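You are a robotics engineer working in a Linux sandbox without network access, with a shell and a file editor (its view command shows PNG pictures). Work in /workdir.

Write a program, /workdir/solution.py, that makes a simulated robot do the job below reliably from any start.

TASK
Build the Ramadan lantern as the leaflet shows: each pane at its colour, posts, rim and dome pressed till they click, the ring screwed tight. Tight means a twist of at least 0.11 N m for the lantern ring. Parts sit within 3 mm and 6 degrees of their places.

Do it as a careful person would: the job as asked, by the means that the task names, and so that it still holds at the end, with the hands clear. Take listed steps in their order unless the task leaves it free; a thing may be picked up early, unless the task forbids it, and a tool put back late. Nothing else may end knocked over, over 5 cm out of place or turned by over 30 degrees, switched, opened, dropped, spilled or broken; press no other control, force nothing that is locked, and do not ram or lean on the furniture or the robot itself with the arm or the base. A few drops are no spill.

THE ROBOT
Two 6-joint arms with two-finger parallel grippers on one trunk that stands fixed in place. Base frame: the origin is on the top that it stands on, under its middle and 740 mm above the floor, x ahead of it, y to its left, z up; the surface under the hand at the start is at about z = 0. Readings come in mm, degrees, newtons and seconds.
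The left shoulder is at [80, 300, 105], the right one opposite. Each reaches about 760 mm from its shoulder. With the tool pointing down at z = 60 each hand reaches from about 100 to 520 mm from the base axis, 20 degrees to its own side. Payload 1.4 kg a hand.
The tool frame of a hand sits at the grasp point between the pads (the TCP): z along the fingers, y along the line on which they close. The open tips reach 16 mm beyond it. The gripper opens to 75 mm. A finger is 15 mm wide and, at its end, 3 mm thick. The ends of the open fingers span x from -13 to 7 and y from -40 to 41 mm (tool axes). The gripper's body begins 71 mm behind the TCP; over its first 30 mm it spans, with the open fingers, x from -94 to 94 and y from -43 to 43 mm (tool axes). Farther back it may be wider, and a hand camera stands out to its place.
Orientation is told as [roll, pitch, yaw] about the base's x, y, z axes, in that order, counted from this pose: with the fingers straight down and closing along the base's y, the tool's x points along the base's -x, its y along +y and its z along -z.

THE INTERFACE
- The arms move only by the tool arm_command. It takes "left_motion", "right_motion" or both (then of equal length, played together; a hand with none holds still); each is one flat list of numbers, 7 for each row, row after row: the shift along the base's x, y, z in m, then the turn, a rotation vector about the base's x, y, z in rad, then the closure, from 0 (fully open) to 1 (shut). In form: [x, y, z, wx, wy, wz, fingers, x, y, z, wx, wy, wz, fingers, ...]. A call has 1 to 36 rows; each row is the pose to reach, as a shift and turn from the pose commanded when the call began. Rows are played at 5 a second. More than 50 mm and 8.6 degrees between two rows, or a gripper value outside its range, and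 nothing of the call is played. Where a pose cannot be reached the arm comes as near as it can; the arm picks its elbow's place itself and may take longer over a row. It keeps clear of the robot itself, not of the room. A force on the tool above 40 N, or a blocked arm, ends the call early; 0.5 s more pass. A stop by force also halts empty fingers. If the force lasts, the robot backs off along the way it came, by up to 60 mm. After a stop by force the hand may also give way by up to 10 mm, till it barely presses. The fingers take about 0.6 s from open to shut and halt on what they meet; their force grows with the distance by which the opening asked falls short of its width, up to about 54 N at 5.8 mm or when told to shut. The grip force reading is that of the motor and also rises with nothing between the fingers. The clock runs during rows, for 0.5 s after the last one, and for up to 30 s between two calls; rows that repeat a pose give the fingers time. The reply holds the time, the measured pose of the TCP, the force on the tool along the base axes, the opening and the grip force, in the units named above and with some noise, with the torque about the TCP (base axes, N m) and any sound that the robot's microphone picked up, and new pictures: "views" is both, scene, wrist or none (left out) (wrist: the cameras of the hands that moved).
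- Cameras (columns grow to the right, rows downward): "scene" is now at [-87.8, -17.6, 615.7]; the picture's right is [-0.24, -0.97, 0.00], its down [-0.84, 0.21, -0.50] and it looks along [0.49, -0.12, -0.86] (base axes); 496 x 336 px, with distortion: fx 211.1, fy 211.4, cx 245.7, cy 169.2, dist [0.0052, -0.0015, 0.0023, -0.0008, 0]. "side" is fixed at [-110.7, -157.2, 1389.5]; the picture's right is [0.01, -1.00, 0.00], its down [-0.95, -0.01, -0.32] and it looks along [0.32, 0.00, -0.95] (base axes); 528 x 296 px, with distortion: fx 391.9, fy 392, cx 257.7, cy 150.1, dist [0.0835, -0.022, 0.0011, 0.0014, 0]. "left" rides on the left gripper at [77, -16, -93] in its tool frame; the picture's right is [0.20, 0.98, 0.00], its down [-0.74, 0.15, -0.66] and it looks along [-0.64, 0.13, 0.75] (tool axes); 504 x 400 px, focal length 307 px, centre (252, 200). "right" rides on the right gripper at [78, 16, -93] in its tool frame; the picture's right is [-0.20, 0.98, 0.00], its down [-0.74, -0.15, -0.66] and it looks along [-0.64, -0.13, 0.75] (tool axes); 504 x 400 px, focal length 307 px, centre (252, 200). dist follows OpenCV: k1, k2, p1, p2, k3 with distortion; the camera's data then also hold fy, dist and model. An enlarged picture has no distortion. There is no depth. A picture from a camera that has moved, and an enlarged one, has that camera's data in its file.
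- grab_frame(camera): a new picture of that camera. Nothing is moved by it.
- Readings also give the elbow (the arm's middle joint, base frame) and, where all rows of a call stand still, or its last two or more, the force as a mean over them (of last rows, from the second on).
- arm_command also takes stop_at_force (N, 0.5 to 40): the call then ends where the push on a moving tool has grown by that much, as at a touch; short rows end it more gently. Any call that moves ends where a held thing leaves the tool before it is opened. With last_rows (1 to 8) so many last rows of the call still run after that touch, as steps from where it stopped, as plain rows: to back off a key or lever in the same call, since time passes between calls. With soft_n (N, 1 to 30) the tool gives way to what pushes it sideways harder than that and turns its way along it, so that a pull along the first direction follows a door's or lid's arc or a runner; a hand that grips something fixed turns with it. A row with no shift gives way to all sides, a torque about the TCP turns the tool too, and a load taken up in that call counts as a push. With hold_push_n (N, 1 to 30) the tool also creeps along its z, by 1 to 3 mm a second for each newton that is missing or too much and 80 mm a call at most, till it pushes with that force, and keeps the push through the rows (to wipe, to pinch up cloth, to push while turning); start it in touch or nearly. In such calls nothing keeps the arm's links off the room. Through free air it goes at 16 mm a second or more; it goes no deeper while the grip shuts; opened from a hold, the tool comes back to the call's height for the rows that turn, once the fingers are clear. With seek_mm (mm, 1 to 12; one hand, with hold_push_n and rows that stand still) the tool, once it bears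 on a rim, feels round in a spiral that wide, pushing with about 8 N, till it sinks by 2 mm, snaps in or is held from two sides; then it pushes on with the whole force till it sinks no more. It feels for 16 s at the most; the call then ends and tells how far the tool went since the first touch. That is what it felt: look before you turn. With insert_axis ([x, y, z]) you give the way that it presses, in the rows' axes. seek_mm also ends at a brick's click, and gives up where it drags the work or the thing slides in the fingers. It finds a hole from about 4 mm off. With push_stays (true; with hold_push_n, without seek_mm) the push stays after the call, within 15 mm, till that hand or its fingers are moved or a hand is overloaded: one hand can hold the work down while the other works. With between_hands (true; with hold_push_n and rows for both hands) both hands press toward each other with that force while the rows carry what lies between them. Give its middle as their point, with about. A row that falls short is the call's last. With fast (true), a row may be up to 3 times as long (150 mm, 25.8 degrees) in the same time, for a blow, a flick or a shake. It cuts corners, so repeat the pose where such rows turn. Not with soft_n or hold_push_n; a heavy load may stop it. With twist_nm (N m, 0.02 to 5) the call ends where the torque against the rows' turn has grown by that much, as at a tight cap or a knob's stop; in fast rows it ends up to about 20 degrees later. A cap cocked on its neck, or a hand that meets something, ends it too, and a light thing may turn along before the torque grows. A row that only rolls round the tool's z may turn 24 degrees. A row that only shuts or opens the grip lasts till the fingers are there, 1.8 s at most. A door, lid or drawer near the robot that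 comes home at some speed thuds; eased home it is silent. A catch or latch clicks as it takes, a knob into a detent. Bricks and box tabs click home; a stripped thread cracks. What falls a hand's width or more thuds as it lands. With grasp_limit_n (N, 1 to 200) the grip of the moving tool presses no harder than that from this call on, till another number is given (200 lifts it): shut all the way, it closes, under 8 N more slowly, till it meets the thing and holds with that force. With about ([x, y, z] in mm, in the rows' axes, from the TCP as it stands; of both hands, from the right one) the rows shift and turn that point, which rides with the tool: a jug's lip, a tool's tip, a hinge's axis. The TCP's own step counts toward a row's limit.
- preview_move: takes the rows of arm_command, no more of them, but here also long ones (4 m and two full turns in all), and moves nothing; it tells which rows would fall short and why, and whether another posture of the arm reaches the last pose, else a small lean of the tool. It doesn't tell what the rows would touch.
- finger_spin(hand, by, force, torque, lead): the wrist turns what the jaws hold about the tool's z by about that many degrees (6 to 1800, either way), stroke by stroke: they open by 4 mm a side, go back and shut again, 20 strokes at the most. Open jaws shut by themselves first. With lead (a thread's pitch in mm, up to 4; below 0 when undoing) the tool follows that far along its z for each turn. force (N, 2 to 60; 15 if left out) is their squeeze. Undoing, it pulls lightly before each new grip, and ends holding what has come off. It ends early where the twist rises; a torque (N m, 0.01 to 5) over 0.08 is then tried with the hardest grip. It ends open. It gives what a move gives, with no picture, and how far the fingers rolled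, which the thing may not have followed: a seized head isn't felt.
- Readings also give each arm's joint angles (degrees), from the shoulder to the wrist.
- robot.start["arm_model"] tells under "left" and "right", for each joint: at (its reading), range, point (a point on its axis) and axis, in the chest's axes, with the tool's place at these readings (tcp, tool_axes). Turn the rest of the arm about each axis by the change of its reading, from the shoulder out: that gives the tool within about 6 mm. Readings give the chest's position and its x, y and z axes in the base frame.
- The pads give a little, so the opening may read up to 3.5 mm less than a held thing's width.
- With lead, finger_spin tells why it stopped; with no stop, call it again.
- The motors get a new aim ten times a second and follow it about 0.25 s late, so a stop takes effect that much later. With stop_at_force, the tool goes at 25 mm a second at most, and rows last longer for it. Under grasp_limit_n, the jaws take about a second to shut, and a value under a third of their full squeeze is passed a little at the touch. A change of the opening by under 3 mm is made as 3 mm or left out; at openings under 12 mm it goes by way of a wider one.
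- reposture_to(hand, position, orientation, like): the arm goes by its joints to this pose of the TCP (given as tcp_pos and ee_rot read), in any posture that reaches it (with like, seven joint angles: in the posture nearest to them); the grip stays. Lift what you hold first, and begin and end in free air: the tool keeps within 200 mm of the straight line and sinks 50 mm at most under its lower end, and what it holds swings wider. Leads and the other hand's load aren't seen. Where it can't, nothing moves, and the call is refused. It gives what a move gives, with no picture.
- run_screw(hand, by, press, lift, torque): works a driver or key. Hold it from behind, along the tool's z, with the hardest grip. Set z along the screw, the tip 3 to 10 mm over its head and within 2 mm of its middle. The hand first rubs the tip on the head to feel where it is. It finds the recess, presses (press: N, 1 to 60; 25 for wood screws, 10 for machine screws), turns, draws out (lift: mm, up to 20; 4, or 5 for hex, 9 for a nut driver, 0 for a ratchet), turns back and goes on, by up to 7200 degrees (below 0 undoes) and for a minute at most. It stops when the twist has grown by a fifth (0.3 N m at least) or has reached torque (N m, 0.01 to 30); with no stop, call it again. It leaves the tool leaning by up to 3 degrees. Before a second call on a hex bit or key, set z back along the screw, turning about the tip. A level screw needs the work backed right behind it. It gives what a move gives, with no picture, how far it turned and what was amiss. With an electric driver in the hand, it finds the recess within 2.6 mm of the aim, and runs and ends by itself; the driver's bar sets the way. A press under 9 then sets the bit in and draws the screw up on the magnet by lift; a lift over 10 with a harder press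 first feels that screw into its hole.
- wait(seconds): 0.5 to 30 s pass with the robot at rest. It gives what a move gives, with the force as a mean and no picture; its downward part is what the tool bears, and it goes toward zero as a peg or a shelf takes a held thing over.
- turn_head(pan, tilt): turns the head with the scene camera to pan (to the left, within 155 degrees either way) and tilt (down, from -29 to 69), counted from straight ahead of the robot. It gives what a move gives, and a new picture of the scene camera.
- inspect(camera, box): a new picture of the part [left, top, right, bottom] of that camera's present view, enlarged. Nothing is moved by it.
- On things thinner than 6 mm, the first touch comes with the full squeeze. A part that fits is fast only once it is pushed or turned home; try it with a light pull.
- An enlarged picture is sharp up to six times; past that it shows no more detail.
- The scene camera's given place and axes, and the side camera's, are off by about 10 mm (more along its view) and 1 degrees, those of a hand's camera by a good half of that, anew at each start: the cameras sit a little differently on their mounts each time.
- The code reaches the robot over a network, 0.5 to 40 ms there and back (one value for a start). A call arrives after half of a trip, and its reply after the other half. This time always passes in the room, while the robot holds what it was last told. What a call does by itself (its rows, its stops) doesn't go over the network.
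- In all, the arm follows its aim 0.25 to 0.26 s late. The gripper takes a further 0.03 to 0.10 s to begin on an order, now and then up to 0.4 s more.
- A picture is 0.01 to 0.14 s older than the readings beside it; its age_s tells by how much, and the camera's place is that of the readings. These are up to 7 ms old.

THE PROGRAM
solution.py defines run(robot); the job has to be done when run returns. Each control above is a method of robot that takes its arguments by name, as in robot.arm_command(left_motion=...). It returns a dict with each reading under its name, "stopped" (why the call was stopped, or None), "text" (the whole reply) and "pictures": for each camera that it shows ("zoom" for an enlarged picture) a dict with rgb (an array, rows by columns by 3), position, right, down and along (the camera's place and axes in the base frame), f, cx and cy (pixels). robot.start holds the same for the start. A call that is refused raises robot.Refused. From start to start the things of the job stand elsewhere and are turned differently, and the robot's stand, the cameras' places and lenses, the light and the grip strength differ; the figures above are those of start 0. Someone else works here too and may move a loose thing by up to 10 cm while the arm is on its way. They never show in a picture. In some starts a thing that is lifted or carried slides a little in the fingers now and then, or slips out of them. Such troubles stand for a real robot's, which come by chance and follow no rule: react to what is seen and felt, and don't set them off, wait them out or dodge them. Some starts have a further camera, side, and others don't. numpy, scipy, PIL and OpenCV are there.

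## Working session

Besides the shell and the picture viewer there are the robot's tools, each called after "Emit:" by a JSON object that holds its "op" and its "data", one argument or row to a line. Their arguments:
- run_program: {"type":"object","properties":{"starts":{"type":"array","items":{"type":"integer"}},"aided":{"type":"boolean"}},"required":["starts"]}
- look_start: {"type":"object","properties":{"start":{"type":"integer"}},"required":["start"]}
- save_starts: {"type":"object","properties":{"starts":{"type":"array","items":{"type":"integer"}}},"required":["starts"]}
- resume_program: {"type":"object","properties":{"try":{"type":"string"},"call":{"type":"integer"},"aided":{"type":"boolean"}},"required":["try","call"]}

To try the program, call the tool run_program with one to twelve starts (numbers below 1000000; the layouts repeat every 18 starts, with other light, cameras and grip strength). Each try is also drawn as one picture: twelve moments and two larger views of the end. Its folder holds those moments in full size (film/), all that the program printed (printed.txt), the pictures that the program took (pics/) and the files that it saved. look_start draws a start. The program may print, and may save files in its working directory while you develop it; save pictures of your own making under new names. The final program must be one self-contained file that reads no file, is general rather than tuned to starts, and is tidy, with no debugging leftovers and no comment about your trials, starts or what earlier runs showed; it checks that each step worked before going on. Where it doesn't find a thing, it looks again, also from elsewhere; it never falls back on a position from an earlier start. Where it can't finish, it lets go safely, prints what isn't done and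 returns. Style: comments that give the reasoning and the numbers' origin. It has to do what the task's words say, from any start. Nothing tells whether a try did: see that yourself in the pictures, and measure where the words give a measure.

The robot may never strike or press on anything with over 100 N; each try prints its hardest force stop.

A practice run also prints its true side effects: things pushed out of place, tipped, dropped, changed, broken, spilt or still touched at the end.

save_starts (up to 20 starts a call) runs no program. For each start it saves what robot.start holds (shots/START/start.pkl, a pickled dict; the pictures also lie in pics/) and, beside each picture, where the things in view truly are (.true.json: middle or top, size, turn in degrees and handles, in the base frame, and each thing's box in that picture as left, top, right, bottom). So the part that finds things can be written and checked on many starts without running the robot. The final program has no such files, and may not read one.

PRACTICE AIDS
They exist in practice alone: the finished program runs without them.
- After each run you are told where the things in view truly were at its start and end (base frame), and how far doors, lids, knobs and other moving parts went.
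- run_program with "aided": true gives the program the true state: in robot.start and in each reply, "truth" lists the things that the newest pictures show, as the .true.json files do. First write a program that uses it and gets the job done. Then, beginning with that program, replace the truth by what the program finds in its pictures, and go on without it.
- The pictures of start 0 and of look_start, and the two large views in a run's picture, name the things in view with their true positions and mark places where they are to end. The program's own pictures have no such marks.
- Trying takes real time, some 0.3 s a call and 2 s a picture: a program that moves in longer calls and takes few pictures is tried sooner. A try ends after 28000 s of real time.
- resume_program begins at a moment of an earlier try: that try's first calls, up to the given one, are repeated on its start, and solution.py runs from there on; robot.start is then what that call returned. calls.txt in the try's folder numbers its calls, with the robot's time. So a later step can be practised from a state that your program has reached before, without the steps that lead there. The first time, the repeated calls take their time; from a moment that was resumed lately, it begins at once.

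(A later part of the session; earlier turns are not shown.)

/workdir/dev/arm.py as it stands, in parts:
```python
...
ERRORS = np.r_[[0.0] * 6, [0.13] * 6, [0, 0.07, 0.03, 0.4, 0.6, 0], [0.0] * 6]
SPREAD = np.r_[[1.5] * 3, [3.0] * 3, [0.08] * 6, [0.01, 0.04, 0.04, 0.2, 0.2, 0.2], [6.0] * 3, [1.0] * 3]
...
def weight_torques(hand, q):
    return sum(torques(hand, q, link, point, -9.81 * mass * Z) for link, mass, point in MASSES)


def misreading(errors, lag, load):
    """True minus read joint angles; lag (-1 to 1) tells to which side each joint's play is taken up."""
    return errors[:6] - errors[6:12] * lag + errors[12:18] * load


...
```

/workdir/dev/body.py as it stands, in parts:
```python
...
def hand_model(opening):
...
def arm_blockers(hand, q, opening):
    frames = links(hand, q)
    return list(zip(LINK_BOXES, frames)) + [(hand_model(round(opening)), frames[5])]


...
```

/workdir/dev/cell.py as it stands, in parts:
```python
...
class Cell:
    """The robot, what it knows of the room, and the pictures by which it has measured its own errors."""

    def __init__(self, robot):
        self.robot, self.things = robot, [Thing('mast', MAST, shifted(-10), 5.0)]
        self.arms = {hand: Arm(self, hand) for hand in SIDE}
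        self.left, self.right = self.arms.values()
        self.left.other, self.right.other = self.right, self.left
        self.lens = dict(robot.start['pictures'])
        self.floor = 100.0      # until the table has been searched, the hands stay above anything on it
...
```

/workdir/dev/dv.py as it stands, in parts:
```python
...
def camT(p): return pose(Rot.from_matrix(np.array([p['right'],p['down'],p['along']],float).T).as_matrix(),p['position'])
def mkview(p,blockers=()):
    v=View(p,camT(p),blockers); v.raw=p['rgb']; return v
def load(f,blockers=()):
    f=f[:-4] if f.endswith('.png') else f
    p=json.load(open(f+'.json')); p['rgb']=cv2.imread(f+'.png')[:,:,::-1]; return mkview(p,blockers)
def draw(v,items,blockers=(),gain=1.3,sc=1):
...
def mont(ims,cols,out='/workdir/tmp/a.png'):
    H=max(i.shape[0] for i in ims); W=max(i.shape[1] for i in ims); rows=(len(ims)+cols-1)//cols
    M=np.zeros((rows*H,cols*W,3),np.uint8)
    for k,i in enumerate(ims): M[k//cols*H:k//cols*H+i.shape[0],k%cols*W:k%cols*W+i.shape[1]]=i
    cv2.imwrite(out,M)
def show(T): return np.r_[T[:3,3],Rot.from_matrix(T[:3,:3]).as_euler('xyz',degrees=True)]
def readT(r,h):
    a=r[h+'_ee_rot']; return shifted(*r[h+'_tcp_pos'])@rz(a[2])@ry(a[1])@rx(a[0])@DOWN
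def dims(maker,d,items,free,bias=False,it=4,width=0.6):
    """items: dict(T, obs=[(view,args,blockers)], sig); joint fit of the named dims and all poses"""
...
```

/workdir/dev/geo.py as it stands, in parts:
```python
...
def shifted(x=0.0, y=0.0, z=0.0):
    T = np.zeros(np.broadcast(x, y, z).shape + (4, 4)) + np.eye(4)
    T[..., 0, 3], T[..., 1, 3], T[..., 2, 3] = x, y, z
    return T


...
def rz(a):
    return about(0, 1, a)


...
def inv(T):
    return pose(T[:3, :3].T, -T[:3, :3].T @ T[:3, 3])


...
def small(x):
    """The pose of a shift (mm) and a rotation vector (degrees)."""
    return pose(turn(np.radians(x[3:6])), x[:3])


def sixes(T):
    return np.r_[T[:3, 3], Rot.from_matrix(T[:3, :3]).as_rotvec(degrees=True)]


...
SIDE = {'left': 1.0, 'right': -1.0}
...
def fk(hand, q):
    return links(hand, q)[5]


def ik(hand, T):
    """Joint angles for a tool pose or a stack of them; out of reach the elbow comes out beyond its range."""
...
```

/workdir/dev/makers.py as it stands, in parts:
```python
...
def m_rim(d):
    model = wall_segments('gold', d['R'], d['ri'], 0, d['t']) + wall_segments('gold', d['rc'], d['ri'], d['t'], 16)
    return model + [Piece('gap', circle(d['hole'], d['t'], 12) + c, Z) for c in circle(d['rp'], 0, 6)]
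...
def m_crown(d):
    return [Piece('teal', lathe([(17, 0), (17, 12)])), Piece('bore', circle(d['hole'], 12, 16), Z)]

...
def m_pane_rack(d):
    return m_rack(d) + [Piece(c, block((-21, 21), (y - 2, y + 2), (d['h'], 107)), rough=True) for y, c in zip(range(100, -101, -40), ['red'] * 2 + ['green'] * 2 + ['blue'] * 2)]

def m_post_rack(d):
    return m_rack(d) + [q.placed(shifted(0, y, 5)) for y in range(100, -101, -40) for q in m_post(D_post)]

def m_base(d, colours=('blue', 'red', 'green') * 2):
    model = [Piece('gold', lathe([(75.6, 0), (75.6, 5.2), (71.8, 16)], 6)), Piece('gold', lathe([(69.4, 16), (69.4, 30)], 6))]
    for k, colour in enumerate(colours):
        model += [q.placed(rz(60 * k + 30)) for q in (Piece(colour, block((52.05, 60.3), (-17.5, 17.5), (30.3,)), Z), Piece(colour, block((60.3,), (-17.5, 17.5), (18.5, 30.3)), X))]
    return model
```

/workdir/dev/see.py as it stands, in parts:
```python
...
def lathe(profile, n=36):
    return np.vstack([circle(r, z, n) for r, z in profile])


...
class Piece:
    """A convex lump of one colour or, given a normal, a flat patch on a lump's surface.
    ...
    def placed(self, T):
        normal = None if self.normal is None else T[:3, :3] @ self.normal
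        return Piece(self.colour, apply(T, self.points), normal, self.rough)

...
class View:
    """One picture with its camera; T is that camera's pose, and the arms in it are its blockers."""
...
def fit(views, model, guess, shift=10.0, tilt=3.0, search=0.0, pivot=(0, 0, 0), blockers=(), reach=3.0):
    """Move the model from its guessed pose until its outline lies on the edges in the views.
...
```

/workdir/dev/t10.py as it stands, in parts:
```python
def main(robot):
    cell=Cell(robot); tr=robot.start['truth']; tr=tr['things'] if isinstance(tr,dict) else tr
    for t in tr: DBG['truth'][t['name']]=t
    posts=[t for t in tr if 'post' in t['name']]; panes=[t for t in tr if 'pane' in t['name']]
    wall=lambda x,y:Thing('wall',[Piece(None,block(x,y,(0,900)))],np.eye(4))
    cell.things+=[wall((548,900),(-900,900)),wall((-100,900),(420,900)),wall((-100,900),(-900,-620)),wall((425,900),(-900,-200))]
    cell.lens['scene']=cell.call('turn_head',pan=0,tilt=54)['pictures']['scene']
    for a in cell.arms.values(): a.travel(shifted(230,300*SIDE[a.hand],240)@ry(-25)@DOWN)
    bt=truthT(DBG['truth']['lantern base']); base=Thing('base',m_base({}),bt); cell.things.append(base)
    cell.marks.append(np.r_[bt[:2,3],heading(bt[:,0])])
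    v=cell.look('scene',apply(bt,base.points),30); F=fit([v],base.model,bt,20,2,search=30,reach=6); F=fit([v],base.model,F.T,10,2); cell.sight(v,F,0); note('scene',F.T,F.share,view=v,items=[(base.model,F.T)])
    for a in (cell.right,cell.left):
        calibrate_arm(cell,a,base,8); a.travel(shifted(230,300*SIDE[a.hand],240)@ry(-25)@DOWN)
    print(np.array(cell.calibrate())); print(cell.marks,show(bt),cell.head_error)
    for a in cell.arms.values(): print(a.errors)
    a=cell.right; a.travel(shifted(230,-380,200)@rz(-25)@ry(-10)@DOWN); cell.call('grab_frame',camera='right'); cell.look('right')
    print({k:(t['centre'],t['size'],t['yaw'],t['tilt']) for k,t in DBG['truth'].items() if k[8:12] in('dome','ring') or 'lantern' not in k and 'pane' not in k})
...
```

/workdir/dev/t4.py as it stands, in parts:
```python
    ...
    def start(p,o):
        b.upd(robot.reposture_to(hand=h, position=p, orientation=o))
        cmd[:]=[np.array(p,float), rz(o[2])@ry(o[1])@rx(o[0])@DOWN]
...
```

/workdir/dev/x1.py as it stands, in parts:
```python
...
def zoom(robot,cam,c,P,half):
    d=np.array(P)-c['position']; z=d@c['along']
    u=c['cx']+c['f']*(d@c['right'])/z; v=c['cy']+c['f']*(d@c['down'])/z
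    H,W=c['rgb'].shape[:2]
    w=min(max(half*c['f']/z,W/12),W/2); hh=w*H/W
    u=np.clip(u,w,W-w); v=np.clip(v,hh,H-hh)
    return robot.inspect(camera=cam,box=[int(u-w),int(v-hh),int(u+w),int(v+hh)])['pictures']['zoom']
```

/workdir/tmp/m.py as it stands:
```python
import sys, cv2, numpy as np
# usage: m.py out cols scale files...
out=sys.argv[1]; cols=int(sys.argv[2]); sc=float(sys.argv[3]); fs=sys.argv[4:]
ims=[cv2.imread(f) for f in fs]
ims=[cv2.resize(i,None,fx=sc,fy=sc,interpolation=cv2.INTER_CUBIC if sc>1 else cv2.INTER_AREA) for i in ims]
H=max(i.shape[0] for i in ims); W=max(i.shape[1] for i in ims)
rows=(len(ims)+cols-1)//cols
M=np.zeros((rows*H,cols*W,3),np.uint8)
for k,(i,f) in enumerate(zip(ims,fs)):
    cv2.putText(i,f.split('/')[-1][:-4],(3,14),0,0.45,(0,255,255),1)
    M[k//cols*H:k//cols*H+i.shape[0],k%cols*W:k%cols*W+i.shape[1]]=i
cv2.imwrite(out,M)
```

```bash
cd /workdir/runs/016_start12; head -22 log.txt | cut -c1-160; head -30 prof.txt | cut -c1-120 | tail -24; python3 ../../tmp/m.py ../../tmp/a.png 6 0.55 v0{02,05,08,12,15}.jpg v0{18..48}.jpg
```

```text
c4 scene [332.67 -96.81 10.48 -0.33 0.78 -86.35] 1.00 #1
c7 calib right [ 14.12 -18.28 109.09 71.61 22.41 0.45] 0.99 314 [ 334.76 -105.36 -86.47] #2
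c9 calib right [ 82.57 -36.05 123.5 74.53 -34.39 -60.84] 0.91 304 [ 330.15 -106.92 -86.7 ] #3
c11 calib right [ 9.43 -7.55 100.12 80.13 23. 90. ] 0.93 303 [ 330.39 -108.45 -86.75] #4
c13 calib right [ 43.11 6.24 85.88 81.23 -7.77 -50.31] 0.89 350 [ 331.04 -107.93 -86.71] #5
c15 calib right [ 48.07 -3.73 99.19 74.55 -10.78 40.4 ] 0.90 358 [ 331.23 -107.75 -86.7 ] #6
c17 calib right [ 42.28 -35.64 121.74 63. -4.45 -33.41] 0.94 379 [ 330.94 -107.8 -86.71] #7
c19 calib right [ -5.66 -30.06 114.51 81.24 31.32 48.36] 0.88 374 [ 330.98 -107.3 -86.71] #8
c21 calib right [ 31.81 -45.12 127.21 65.13 4.26 35.81] 0.87 395 [ 331.13 -107.38 -86.7 ] #9
c25 calib left [-39.88 6.29 80.4 74.28 -22.03 -11.55] 0.96 306 [ 332.61 -109.47 -87.14] #10
c27 calib left [-74.05 11.9 85.18 61.62 23.52 77.72] 0.92 340 [ 331.5 -107.94 -86.81] #11
c29 calib left [-78.55 -1.32 96.35 62.11 24.49 11.1 ] 0.90 289 [ 332.47 -109.45 -87.09] #12
c31 calib left [-50.95 29.95 52.49 82.02 -8.13 49.4 ] 0.97 418 [ 332.7 -109.9 -87.15] #13
c33 calib left [-52.5 29.46 56.5 80.68 -7.5 -60.35] 0.96 430 [ 332.86 -110.12 -87.2 ] #14
c35 calib left [-58.14 -7.95 99.95 57.74 2.61 -37.02] 0.96 401 [ 333.16 -110.35 -87.31] #15
c37 calib left [-65.07 26.55 64.12 72.04 12.61 14.28] 0.95 421 [ 333.45 -110.75 -87.39] #16
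c39 calib left [-35.16 15.53 80.47 68.2 -28.38 -68.4 ] 0.91 386 [ 333.51 -110.76 -87.41] #17
c45 crown [ 68.25 -10.71 128.6 82.17 -27.09 -109.98] #18
c48 crown [ 12.59 -14.13 127.91 81.9 23.85 108.23] #19
c51 crown [ 16.01 -13.3 128.14 71.12 9.97 -16.64] #20
c53 crown [ 19.74 0.36 122.76 76.52 -1.03 -65.45] #21
c56 crown [ 50.82 4.79 117.51 81.83 3.28 72.52] #22
        1    0.001    0.001  524.958  524.958 solution.py:1048(main)
      115    0.005    0.000  500.685    4.354 solution.py:1023(_logged)
      115    0.001    0.000  500.679    4.354 solution.py:871(call)
     1990  500.055    0.251  500.055    0.251 {built-in method select.select}
       52    0.007    0.000  468.854    9.016 solution.py:806(travel)
       52    0.023    0.000  456.747    8.784 solution.py:768(follow)
        6    0.015    0.002  349.190   58.198 solution.py:1070(around)
        2    0.002    0.001  136.026   68.013 solution.py:973(calibrate_arm)
       50    0.004    0.000   42.672    0.853 solution.py:886(look)
      796    2.094    0.003   16.312    0.020 solution.py:607(clearance)
       52    0.049    0.001   10.489    0.202 solution.py:639(route)
      594    0.018    0.000    8.729    0.015 solution.py:646(free)
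    16810    0.245    0.000    8.680    0.001 solution.py:598(gaps)
    18382    1.550    0.000    7.277    0.000 solution.py:200(box_gap)
   263096    7.096    0.000    7.096    0.000 {method 'reduce' of 'numpy.ufunc' objects}
       24    0.010    0.000    4.806    0.200 solution.py:685(viewpoints)
    44602    0.017    0.000    4.006    0.000 {method 'max' of 'numpy.ndarray' objects}
       17    0.060    0.004    2.990    0.176 solution.py:926(calibrate)
    15423    0.129    0.000    2.875    0.000 solution.py:931(misfit)
Traceback (most recent call last):
  File "/workdir/runs/016_start12/../../tmp/m.py", line 5, in <module>
    ims=[cv2.resize(i,None,fx=sc,fy=sc,interpolation=cv2.INTER_CUBIC if sc>1 else cv2.INTER_AREA) for i in ims]
         ~~~~~~~~~~^^^^^^^^^^^^^^^^^^^^^^^^^^^^^^^^^^^^^^^^^^^^^^^^^^^^^^^^^^^^^^^^^^^^^^^^^^^^^^
cv2.error: OpenCV(4.12.0) /io/opencv/modules/imgproc/src/resize.cpp:4208: error: (-215:Assertion failed) !ssize.empty() in function 'resize'
```

View /workdir/tmp/a.png

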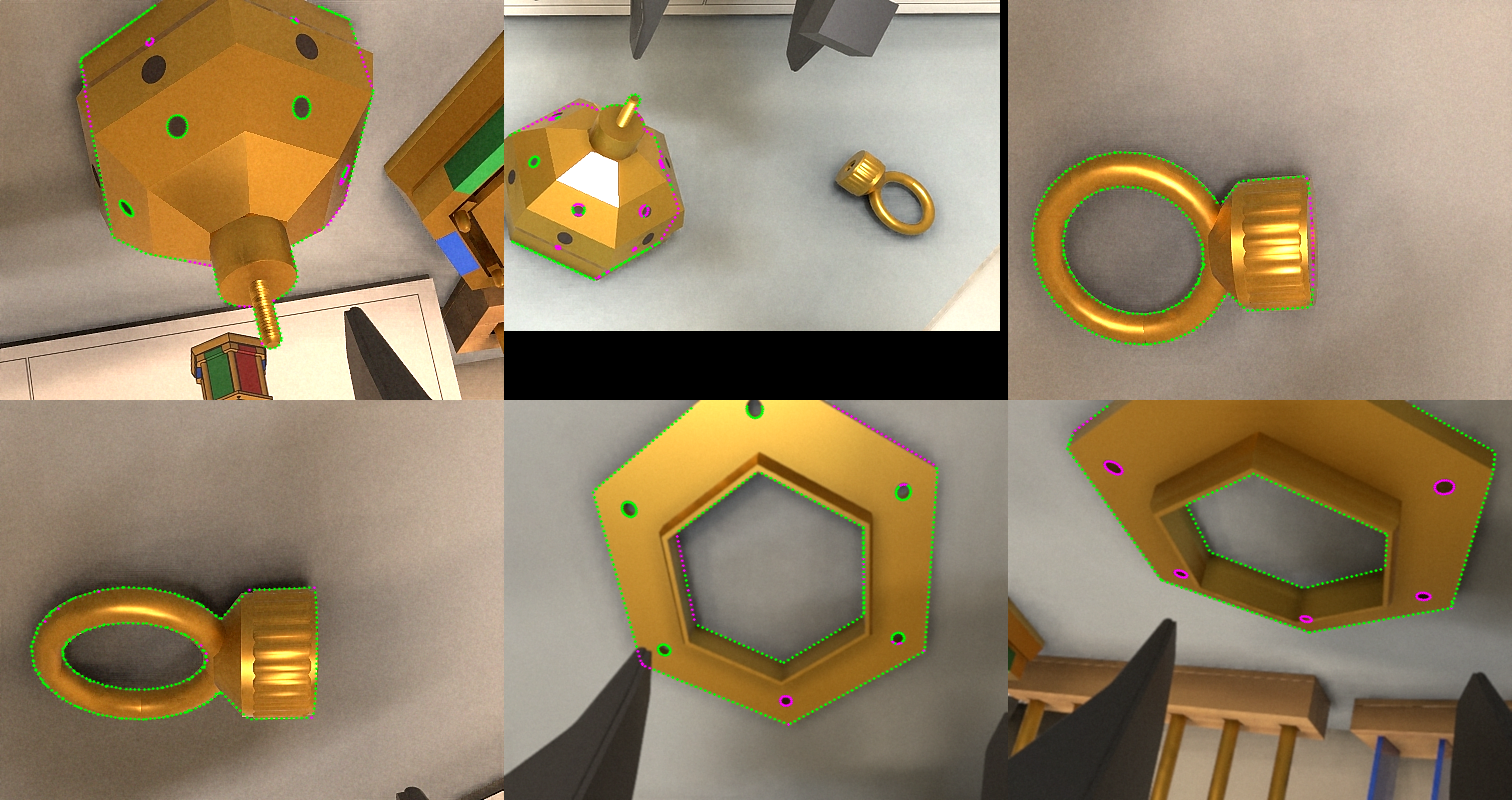

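```bash
cd /workdir/runs/016_start12; python3 ../../tmp/m.py ../../tmp/a.png 6 0.5 v0{18..47}.jpg; awk 'NR>1{printf "%s %s %s; ", $1,$2,$4}' calls.txt | head -c 1500
```

```text
2 5.0 arm_command; 3 8.9 arm_command; 4 8.9 inspect; 5 12.1 arm_command; 6 12.1 inspect; 7 12.2 inspect; 8 16.7 arm_command; 9 16.7 inspect; 10 23.4 arm_command; 11 23.4 inspect; 12 30.6 arm_command; 13 30.6 inspect; 14 36.8 arm_command; 15 36.9 inspect; 16 43.0 arm_command; 17 43.0 inspect; 18 48.6 arm_command; 19 48.6 inspect; 20 52.8 arm_command; 21 52.8 inspect; 22 58.5 arm_command; 23 64.1 arm_command; 24 64.1 inspect; 25 64.1 inspect; 26 70.2 arm_command; 27 70.2 inspect; 28 76.9 arm_command; 29 76.9 inspect; 30 82.1 arm_command; 31 82.1 inspect; 32 88.9 arm_command; 33 88.9 inspect; 34 92.2 arm_command; 35 92.2 inspect; 36 96.4 arm_command; 37 96.5 inspect; 38 102.3 arm_command; 39 102.3 inspect; 40 108.0 arm_command; 41 111.2 arm_command; 42 111.2 grab_frame; 43 111.2 inspect; 44 117.4 arm_command; 45 117.5 inspect; 46 122.8 arm_command; 47 127.5 arm_command; 48 127.5 inspect; 49 132.3 arm_command; 50 136.7 arm_command; 51 136.7 inspect; 52 141.3 arm_command; 53 141.3 inspect; 54 147.3 arm_command; 55 152.2 arm_command; 56 152.2 inspect; 57 156.8 arm_command; 58 160.9 arm_command; 59 161.0 inspect; 60 164.5 arm_command; 61 173.2 arm_command; 62 173.2 inspect; 63 179.2 arm_command; 64 184.1 arm_command; 65 184.1 inspect; 66 189.4 arm_command; 67 194.3 arm_command; 68 194.3 inspect; 69 202.5 arm_command; 70 202.5 inspect; 71 208.4 arm_command; 72 208.4 inspect; 73 216.6 arm_command; 74 216.6 inspect; 75 221.8 arm_command; 76 221.8 inspect; 77 226.8 arm_command; 78 226.8
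```

View /workdir/tmp/a.png

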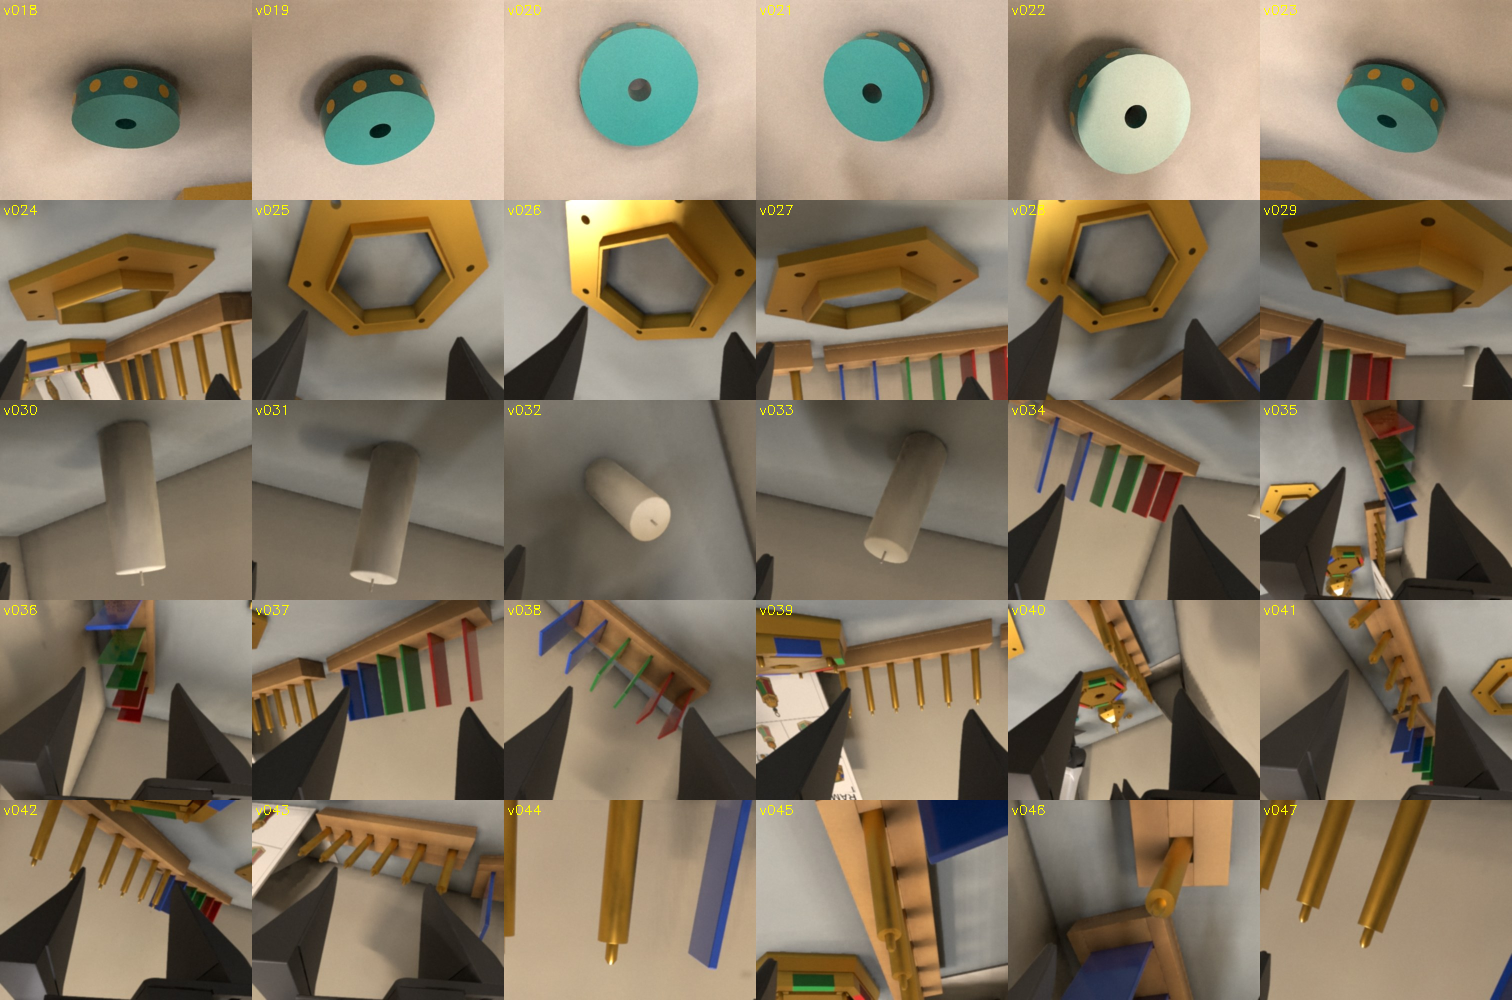

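```bash
cd /workdir; cat >> dev/dv.py <<'E'
def unkeep(k):
    v=View(k,k['T'],[([Piece(c,p,rough=True) for c,p in m],T) for m,T in k['blockers']]); v.raw=k['rgb']; v.name=k['name']; return v
def truthT(t): return shifted(t['centre'][0], t['centre'][1], t['foot_top_z'][0]) @ rz(t['yaw'])
E
cat > tmp/g2.py <<'E'
exec(open('dev/dv.py').read())
data,T,posts,panes=pickle.load(open('runs/016_start12/data.pkl','rb'))
ims=[]
def job(name,maker,d,G,free,args=(),tilt=(.3,.3,2),shift=(3,3,1),show_n=(0,1),search=6):
    items=[]
    for k in data[name]:
        v=unkeep(k); F=fit([v],maker(d,*args),G,shift,tilt,search=search,reach=4); items.append(dict(T=F.T,T0=G,obs=[(v,args,[])],sig=(shift,tilt)))
    d=dims(maker,d,items,free,it=6,width=2.5); d=dims(maker,d,items,free,it=4,width=0.6)
    print(name,np.array([sixes(inv(G)@i['T']) for i in items]))
    for n in show_n: ims.append(draw(items[n]['obs'][0][0],[(maker(d,*args),items[n]['T'])]))
    return d
job('rim',m_rim,{**D_rim,'ri':40.3,'rc':43},truthT(T['lantern rim']),['ri','rc','t','hole','rp'],show_n=(0,4))
job('crown',m_crown,dict(hole=3.3),truthT(T['lantern crown']),['hole'],show_n=(4,))
job('candle',m_candle,dict(h=52),truthT(T['lantern candle']),['h'],show_n=(1,2),shift=(2,2,.5))
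c=np.mean([t['centre'] for t in panes],0); job('panes',m_pane_rack,dict(w=27,l=120,h=25),shifted(*c[:2])@rz(10),['w','l','h'],show_n=(0,),shift=1,tilt=.3,search=0)
c=np.mean([t['centre'] for t in posts],0); job('posts',m_post_rack,dict(w=20,l=120,h=25),shifted(*c[:2])@rz(-2),['w','l','h'],show_n=(4,),shift=1.5,tilt=.3,search=0)
job('post',m_post,D_post,truthT(max(posts,key=lambda t:t['centre'])),['h','r','hp','rt'],show_n=(0,3),shift=(2,2,.5))
mont(ims,3)
E
python3 tmp/g2.py
```

```text
{'ri': 40.29, 'rc': 41.29, 't': 5.96, 'hole': -3.16, 'rp': 57.77} bias 0.00 mad 0.30 sd [0.02 0.08 0.03 0.46 0.49]
{'ri': 40.24, 'rc': 41.46, 't': 5.96, 'hole': -2.73, 'rp': 56.35} bias -0.00 mad 0.22 sd [0.03 0.1  0.03 0.11 0.15]
rim [[-4.24  1.4  -6.94 -0.22 -0.29 -0.77]
 [ 3.66  5.86 -4.61  0.98 -0.94 -1.5 ]
 [-0.24  7.03 -4.48  0.74 -0.23 -1.58]
 [ 0.99 -2.1  -3.64  0.09 -0.79 -1.37]
 [-0.27  2.08 -4.18  0.59 -0.28 -1.42]
 [ 3.37  2.81 -1.68  0.94 -1.28 -1.32]]
{'hole': 3.39} bias 0.00 mad 2.20 sd [0.01]
{'hole': 3.39} bias -0.00 mad 1.35 sd [0.02]
crown [[  6.66   8.63  -5.89  -2.75   1.27  -6.09]
 [-10.2  -13.92  -7.81   2.08  -1.98  -2.34]
 [ -3.61  -2.02  -6.37   3.61   1.62  -1.99]
 [  3.42  -4.27  -6.49   0.02   0.11  -1.34]
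 [ -0.43  -6.09  -2.05  -0.19  -0.26  -1.99]
 [ -1.99  11.08  -6.5   -3.29  -0.71   0.69]]
{'h': 54.52} bias -0.00 mad 0.50 sd [0.15]
{'h': 54.27} bias -0.00 mad 0.50 sd [0.16]
candle [[ 4.13 -2.79 -3.18 -0.92 -0.12 -2.02]
 [ 6.26 -4.43 -3.05 -0.3  -0.78  0.49]
 [ 2.88 -1.62 -0.43 -1.13 -0.22 -1.63]
 [ 4.94 -1.96 -3.38 -0.7  -0.85 -2.63]]
{'w': 31.47, 'l': 116.29, 'h': 21.4} bias 0.00 mad 0.18 sd [0.13 0.25 0.19]
{'w': 32.18, 'l': 116.5, 'h': 20.62} bias 0.00 mad 0.24 sd [0.19 0.28 0.26]
panes [[-2.91  1.8  -3.85  0.76 -0.43 -0.14]
 [-2.23  0.17 -0.59  0.05 -0.04 -0.79]
 [-3.75 -0.69 -1.21 -0.06 -0.04 -0.49]
 [-2.69  0.83 -6.84  1.1  -0.63 -0.3 ]
 [-4.05  0.2  -4.35  0.69  0.31 -1.  ]]
{'w': 23.77, 'l': 117.96, 'h': 27.65} bias -0.00 mad 0.33 sd [0.06 0.1  0.12]
{'w': 23.71, 'l': 117.87, 'h': 27.73} bias -0.00 mad 0.29 sd [0.07 0.11 0.14]
posts [[-0.4  -0.5  -1.69 -0.03  0.01 -0.16]
 [-2.01 -2.02 -4.48 -0.01  0.48 -0.91]
 [-2.32 -1.84 -5.75  0.37  0.87 -0.94]
 [-1.44  0.36 -6.61  0.98  0.66 -0.17]
 [-2.25 -1.75 -6.9   0.41  0.3  -0.47]]
{'h': 90.09, 'r': 2.34, 'hp': 96.51, 'rt': 2.19} bias 0.00 mad 0.28 sd [0.07 0.06 4.47 0.05]
{'h': 85.16, 'r': 1.57, 'hp': 92.64, 'rt': -6.31} bias 0.00 mad 0.14 sd [0.3  0.09 4.47 0.25]
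post [[-2.13  1.49  0.86 -0.19  0.55  1.13]
 [-3.21  0.05  2.11 -0.37  0.09 -6.7 ]
 [ 1.37 -4.53 -1.64 -0.56  1.37  1.55]
 [ 4.63  2.14 -1.33  0.29  0.51 -1.52]]
```

View /workdir/tmp/a.png

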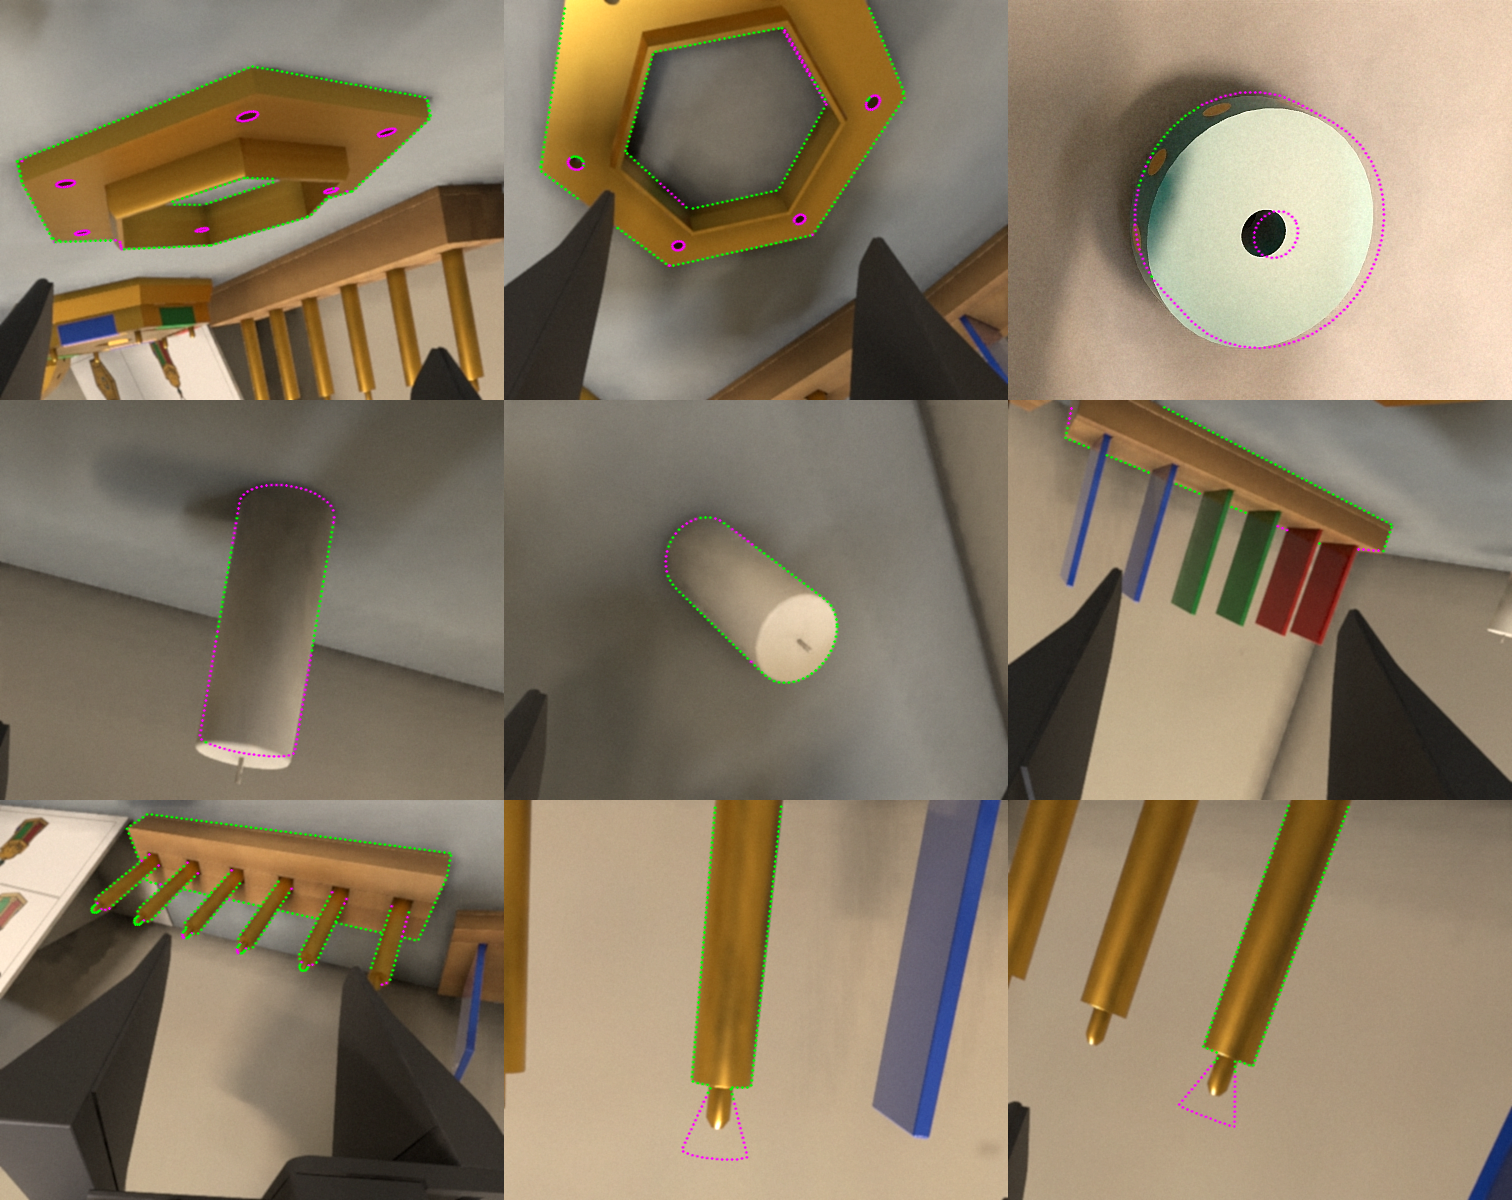

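```bash
cd /workdir; cat > tmp/g3.py <<'E'
exec(open('dev/dv.py').read())
from scipy.optimize import least_squares
for f in ('room','arm'): exec(open(f'dev/{f}.py').read())
data,T,posts,panes=pickle.load(open('runs/016_start12/data.pkl','rb'))
P='runs/016_start12/pics/'
import re
log=[l for l in open('runs/016_start12/log.txt') if '#' in l]
mount={}
st=pickle.load(open('shots/12/start.pkl','rb'))
for h in SIDE: mount[h]=inv(readT(st,h))@camT(st['pictures'][h])
E0={'left':np.array([0.52,-0.55,0.95,-0.06,-1.52,3.97,0.12,0.19,0.02,0.05,0.07,0.04,0.,0.12,0.02,0.05,0.58,-0.04,-5.85,1.71,7.03,-0.76,0.62,0.4]),
'right':np.array([-1.42,-0.39,0.42,0.12,2.23,-3.29,0.19,0.07,0.03,0.08,0.13,0.06,0.,0.08,0.03,0.09,0.58,0.03,2.4,-6.38,-2.78,-0.07,0.08,1.17])}
c1=np.mean([t['centre'] for t in panes],0); c2=np.mean([t['centre'] for t in posts],0)
M={'calib':(m_base({}),truthT(T['lantern base'])),'rim':(m_rim({**D_rim,'ri':40.25,'rc':42.5,'rp':56.3,'hole':2.7})[:12],truthT(T['lantern rim'])),'crown':(m_crown(dict(hole=3.4)),truthT(T['lantern crown'])),
 'posts':(m_post_rack(dict(w=23.7,l=118,h=27.7)),shifted(*c2[:2])@rz(-2)),'panes':(m_pane_rack(dict(w=32,l=116.5,h=21)),shifted(*c1[:2])@rz(10))}
S=[]; prev={}
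for l in log:
    w=l.split(); n=int(w[0][1:]); name=w[1]
    if name=='scene': continue
    h=w[2] if name=='calib' else 'right' if name=='crown' else 'left'
    p=json.load(open(P+'%03d_zoom.json'%n)); p['rgb']=cv2.imread(P+'%03d_zoom.png'%n)[:,:,::-1]
    q=ik(h,camT(p)@inv(mount[h])); lag=np.sign(q-prev.get(h,q)); prev[h]=q
    if name not in M: continue
    ld=weight_torques(h,q); qt=q+misreading(E0[h],lag,ld)
    v=View(p,fk(h,qt)@mount[h]@small(E0[h][18:]),arm_blockers(h,qt,75)[-1:])
    F=fit([v],M[name][0],M[name][1],10,2,search=10,reach=5); F=fit([v],M[name][0],F.T,10,3,reach=2)
    if F.share>0.55: S.append((h,name,q,lag,ld,inv(v.T)@F.T,np.linalg.cholesky(np.linalg.inv(0.3*F.cov+np.diag(np.r_[[.3]*3,[.001]*3]**2))).T))
for h in SIDE:
    n={'right':6,'left':24}[h]; p=json.load(open(P+'%03d_zoom.json'%n)); p['rgb']=cv2.imread(P+'%03d_zoom.png'%n)[:,:,::-1]
    v=View(p,mount[h]); F=fit([v],hand_model(75),np.eye(4),6,.5,search=16,reach=5); F=fit([v],hand_model(75),F.T,3,.5)
    S.append((h,None,0,0,0,inv(v.T)@F.T,np.linalg.cholesky(np.linalg.inv(0.3*F.cov+np.diag(np.r_[[.3]*3,[.001]*3]**2))).T))
pickle.dump((S,mount,{k:v[1] for k,v in M.items()}),open('tmp/s16.pkl','wb'))
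names=list(M)
def res(x,raw=False):
    E={'left':x[:24],'right':x[24:48]}; L=x[48:].reshape(-1,4); r=[]
    for h,name,q,lag,ld,rel,W in S:
        if name is None: off=inv(mount[h]@small(E[h][18:])@rel)
        else:
            l=L[names.index(name)]; rel=rel.copy(); rel[:3,3]*=1+l[3]
            off=inv(fk(h,q+misreading(E[h],lag,ld))@mount[h]@small(E[h][18:])@rel)@M[name][1]@shifted(l[0],l[1])@rz(l[2])
        d=sixes(off); r.append(d if raw else W@np.r_[d[:3],np.radians(d[3:])])
    if raw: return np.array(r)
    return np.r_[np.ravel(r),(x[:48]-np.r_[ERRORS,ERRORS])/np.r_[SPREAD,SPREAD],(L/[.4,.4,.4,.1]).ravel()]
x=least_squares(res,np.r_[E0['left'],E0['right'],np.zeros(4*len(M))],loss='soft_l1',f_scale=2).x
np.set_printoptions(precision=3); print(dict(zip(names,x[48:].reshape(-1,4)))); np.set_printoptions(precision=2)
print(x[:24],x[24:48],sep='\n')
for s,r in zip(S,res(x,True)): print(s[0][0],s[1],r)
E
python3 tmp/g3.py
```

```text
Traceback (most recent call last):
  File "/workdir/tmp/g3.py", line 21, in <module>
    p=json.load(open(P+'%03d_zoom.json'%n)); p['rgb']=cv2.imread(P+'%03d_zoom.png'%n)[:,:,::-1]
                ~~~~^^^^^^^^^^^^^^^^^^^^^^
FileNotFoundError: [Errno 2] No such file or directory: 'runs/016_start12/pics/009_zoom.json'
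```

```bash
cd /workdir; ls runs/016_start12/pics | tr '\n' ' ' | head -c 900; echo; grep -n "" runs/016_start12/log.txt | sed -n 18,50p | cut -c1-14 | tr '\n' ' '
```

```text
000_left.json 000_left.png 000_right.json 000_right.png 000_scene.json 000_scene.png 000_side.json 000_side.png 001_scene.json 001_scene.png 005_zoom.json 005_zoom.png 007_zoom.json 007_zoom.png 008_zoom.json 008_zoom.png 011_zoom.json 011_zoom.png 014_zoom.json 014_zoom.png 017_zoom.json 017_zoom.png 020_zoom.json 020_zoom.png 023_zoom.json 023_zoom.png 026_zoom.json 026_zoom.png 028_zoom.json 028_zoom.png 033_zoom.json 033_zoom.png 034_zoom.json 034_zoom.png 037_zoom.json 037_zoom.png 040_zoom.json 040_zoom.png 043_zoom.json 043_zoom.png 046_zoom.json 046_zoom.png 048_zoom.json 048_zoom.png 051_zoom.json 051_zoom.png 054_zoom.json 054_zoom.png 058_right.json 058_right.png 059_zoom.json 059_zoom.png 062_zoom.json 062_zoom.png 066_zoom.json 066_zoom.png 070_zoom.json 070_zoom.png 072_zoom.json 072_zoom.png 076_zoom.json 076_zoom.png 080_zoom.json 080_zoom.png 084_zoom.json 084_zoom.png 0
18:c45 crown [ 19:c48 crown [ 20:c51 crown [ 21:c53 crown [ 22:c56 crown [ 23:c59 crown [ 24:c62 rim [ - 25:c65 rim [-3 26:c68 rim [-3 27:c70 rim [-7 28:c72 rim [-4 29:c74 rim [-5 30:c76 candle  31:c78 candle  32:c81 candle  33:c84 candle  34:c86 panes [ 35:c88 panes [ 36:c91 panes [ 37:c93 panes [ 38:c95 panes [ 39:c97 posts [ 40:c99 posts [ 41:c102 posts  42:c104 posts  43:c106 posts  44:c108 post [ 45:c110 post [ 46:c113 post [ 47:c115 post [ 
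```

```bash
cd /workdir; python3 - <<'E'
s=open('tmp/g3.py').read()
s=s.replace("S=[]; prev={}","S=[]; prev={}\ncalls=[int(l.split()[0]) for l in open('runs/016_start12/calls.txt') if 'inspect' in l]; N=dict(zip(calls,[int(f[-12:-9]) for f in sorted(glob.glob(P+'*zoom.png'))]))")
s=s.replace("n=int(w[0][1:])","n=N[int(w[0][1:])]").replace("n={'right':6,'left':24}[h]","n=N[{'right':6,'left':24}[h]]")
open('tmp/g3.py','w').write(s)
E
python3 tmp/g3.py
```

```text
{'calib': array([ 1.199,  1.576, -0.14 ,  0.012]), 'rim': array([-1.489,  1.567, -1.014, -0.012]), 'crown': array([-2.684, -0.825,  0.221, -0.072]), 'posts': array([ 0.196, -0.715, -0.402, -0.006]), 'panes': array([-1.278,  2.116, -0.879, -0.003])}
[ 0.83 -0.53  1.41  0.22 -1.5   4.2   0.08 -0.   -0.11 -0.04 -0.05 -0.03 -0.    0.1  -0.26  0.91  0.78  0.01 -5.31  2.08  6.76 -0.57  0.39  0.41]
[-1.86  0.1  -0.07  0.05  2.29 -2.81  0.2   0.07  0.07 -0.06  0.09  0.04 -0.    0.08  0.01  0.8   0.92  0.01  1.3  -6.73 -4.9  -0.14  0.27  1.17]
r calib [ 0.82 -0.02  0.04 -0.2  -0.01  0.06]
r calib [ 0.78 -0.24  0.39 -0.18  0.18  0.23]
r calib [-0.18 -0.24  0.69  0.07 -0.24 -0.05]
r calib [-0.   -0.56  0.86 -0.05 -0.1   0.03]
r calib [ 1.49 -1.85  0.38  0.11 -0.33 -0.07]
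r calib [-0.    0.29 -0.17 -0.1   0.19  0.18]
r calib [-0.03  0.36  0.17 -0.34 -0.01  0.21]
r calib [-0.44  0.55  0.16 -0.04  0.14  0.12]
l calib [-1.67  1.94 -0.1  -0.09  0.24 -0.04]
l calib [-0.17 -1.25 -1.75  0.16  0.03 -0.23]
l calib [ 0.01 -0.86 -3.4   0.35  0.07 -0.08]
l calib [-0.07  0.24 -0.13  0.12  0.37 -0.03]
l calib [-0.05  0.14 -0.13  0.09  0.02  0.17]
l calib [ 0.38 -0.54 -2.24 -0.01  0.14 -0.34]
l calib [-0.59 -0.5  -2.41  0.23  0.11  0.04]
l calib [-0.24  1.16  0.76  0.19  0.22  0.03]
r crown [ 2.82  3.76 -3.32  4.14 -1.96 -0.55]
r crown [-0.91 -3.09 -3.12 -2.88  2.33 -1.48]
r crown [ -1.48   2.55 -13.68  -0.47  -0.6   -0.14]
r crown [ 0.06  0.72 -4.17  0.54  5.17  0.82]
r crown [ 0.66  3.71 -3.45  4.88  0.66 -0.17]
l rim [-1.14 -0.1   2.3   0.14  0.63 -0.57]
l rim [-0.32 -0.79  0.15 -0.5   0.22  0.12]
l rim [-0.05 -0.52  1.1  -0.48  0.03  0.23]
l rim [ 0.36  0.56 -0.48 -0.54  0.06 -0.07]
l rim [ 1.21  1.23 -0.99 -0.66 -0.19  0.  ]
l rim [ 1.04 -1.34 -0.31 -0.98  0.24 -0.02]
l panes [-2.49 -0.56  0.79 -0.2   0.77 -0.65]
l panes [-0.27  1.66  1.53  0.38  0.5  -0.15]
l panes [-0.07  2.8  -2.91  0.21  0.32 -0.19]
l panes [ 1.65 -1.56  2.45 -1.    0.43 -0.37]
l panes [ 3.23  0.09 -0.35 -0.11 -0.83  0.23]
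l posts [ 0.9  -1.23 -0.58 -0.03 -0.11 -0.22]
l posts [-0.31 -0.48  0.63  0.23 -0.42  0.06]
l posts [ 0.52  0.28  0.7  -0.11 -0.74  0.15]
l posts [-0.06  1.4   0.15 -0.05 -0.65 -0.42]
l posts [ 0.   -0.07  0.68  0.01 -0.03 -0.1 ]
l None [ 1.6  -0.4  -0.5   0.06  0.27  0.09]
r None [-0.09  0.61  1.16  0.11  0.25  0.06]
```

```bash
cd /workdir; cat > tmp/g4.py <<'E'
exec(open('dev/dv.py').read())
def scaled(m,s,sz=None): return [Piece(q.colour,q.points*[s,s,sz or s],q.normal,q.rough) for q in m]
TR={}
def world(d,s):
    out=[]; tr=TR[s]
    for t in tr:
        n=t['name']; T=truthT(t)
        if 'base' in n: m=scaled(m_base({}),d['base']/100)
        elif 'rim' in n: m=scaled(m_rim({**D_rim,'ri':40.25,'rc':42.5})[:12],d['rim']/100)
        elif 'crown' in n: m=[Piece('teal',lathe([(d['cr'],0),(d['cr'],d['ch'])]))]
        elif 'post' in n: m=[Piece('brass',lathe([(d['pr'],24),(d['pr'],d['ph'])],12))]
        else: continue
        out+=[q.placed(T) for q in m]
    return out
d=dict(base=101.5,rim=100,cr=17,ch=12,pr=5.5,ph=88); items=[]
for s in (3,4,7,10,12,13,15,17):
    L=pickle.load(open(f'runs/014_start{s}/log.pkl','rb')); TR[s]=json.load(open(f'shots/{s}/pics/000_scene.true.json'))['things']
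    V=[mkview(e['pic'],[b for h in SIDE for b in arm_blockers(h,e['q'][h],75)]) for e in L if e['tag'] in('tile','mid')]
    M=world(d,s); F=fit(V[::-1],M,np.eye(4),15,1.5,search=25,reach=8,pivot=(300,0,0)); F=fit(V,M,F.T,15,1.5,reach=3,pivot=(300,0,0)); print(s,show(F.T),F.share)
    items.append(dict(T=F.T,obs=[(v,(s,),[]) for v in V]))
for b in (False,True): dims(world,d,items,list(d),it=3,width=1,bias=b)
E
time python3 tmp/g4.py
```

```text
3 [-9.22 13.44 13.59  0.21 -0.53  0.15] 0.8701923076923077
4 [-2.48 -3.85  2.5  -0.05  0.09 -0.07] 0.8912839737582006
7 [ 3.15 -1.71 17.26 -0.21 -0.05 -0.08] 0.9120151371807
10 [ -6.63   3.56 -14.72  -0.39   1.57   0.63] 0.9191304347826087
12 [4.13 8.23 3.71 0.74 0.43 0.58] 0.9142634450506625
13 [-1.07  1.09 -5.72 -0.89 -0.21  0.23] 0.9044401544401545
15 [14.66 -4.21 -1.54  0.69 -0.13 -0.83] 0.899090909090909
17 [ -1.15  -4.55 -10.66   0.47   1.71  -0.34] 0.8832179930795848
{'base': 101.69, 'rim': 99.97, 'cr': 16.36, 'ch': 14.11, 'pr': 5.73, 'ph': 90.73} bias 0.00 mad 0.27 sd [0.04 0.05 0.1  0.33 0.02 0.17]
{'base': 101.64, 'rim': 99.84, 'cr': 16.27, 'ch': 14.23, 'pr': 5.65, 'ph': 90.44} bias 0.08 mad 0.26 sd [0.04 0.05 0.1  0.33 0.03 0.18]
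real	0m10.132s
user	0m9.721s
sys	0m0.335s
```

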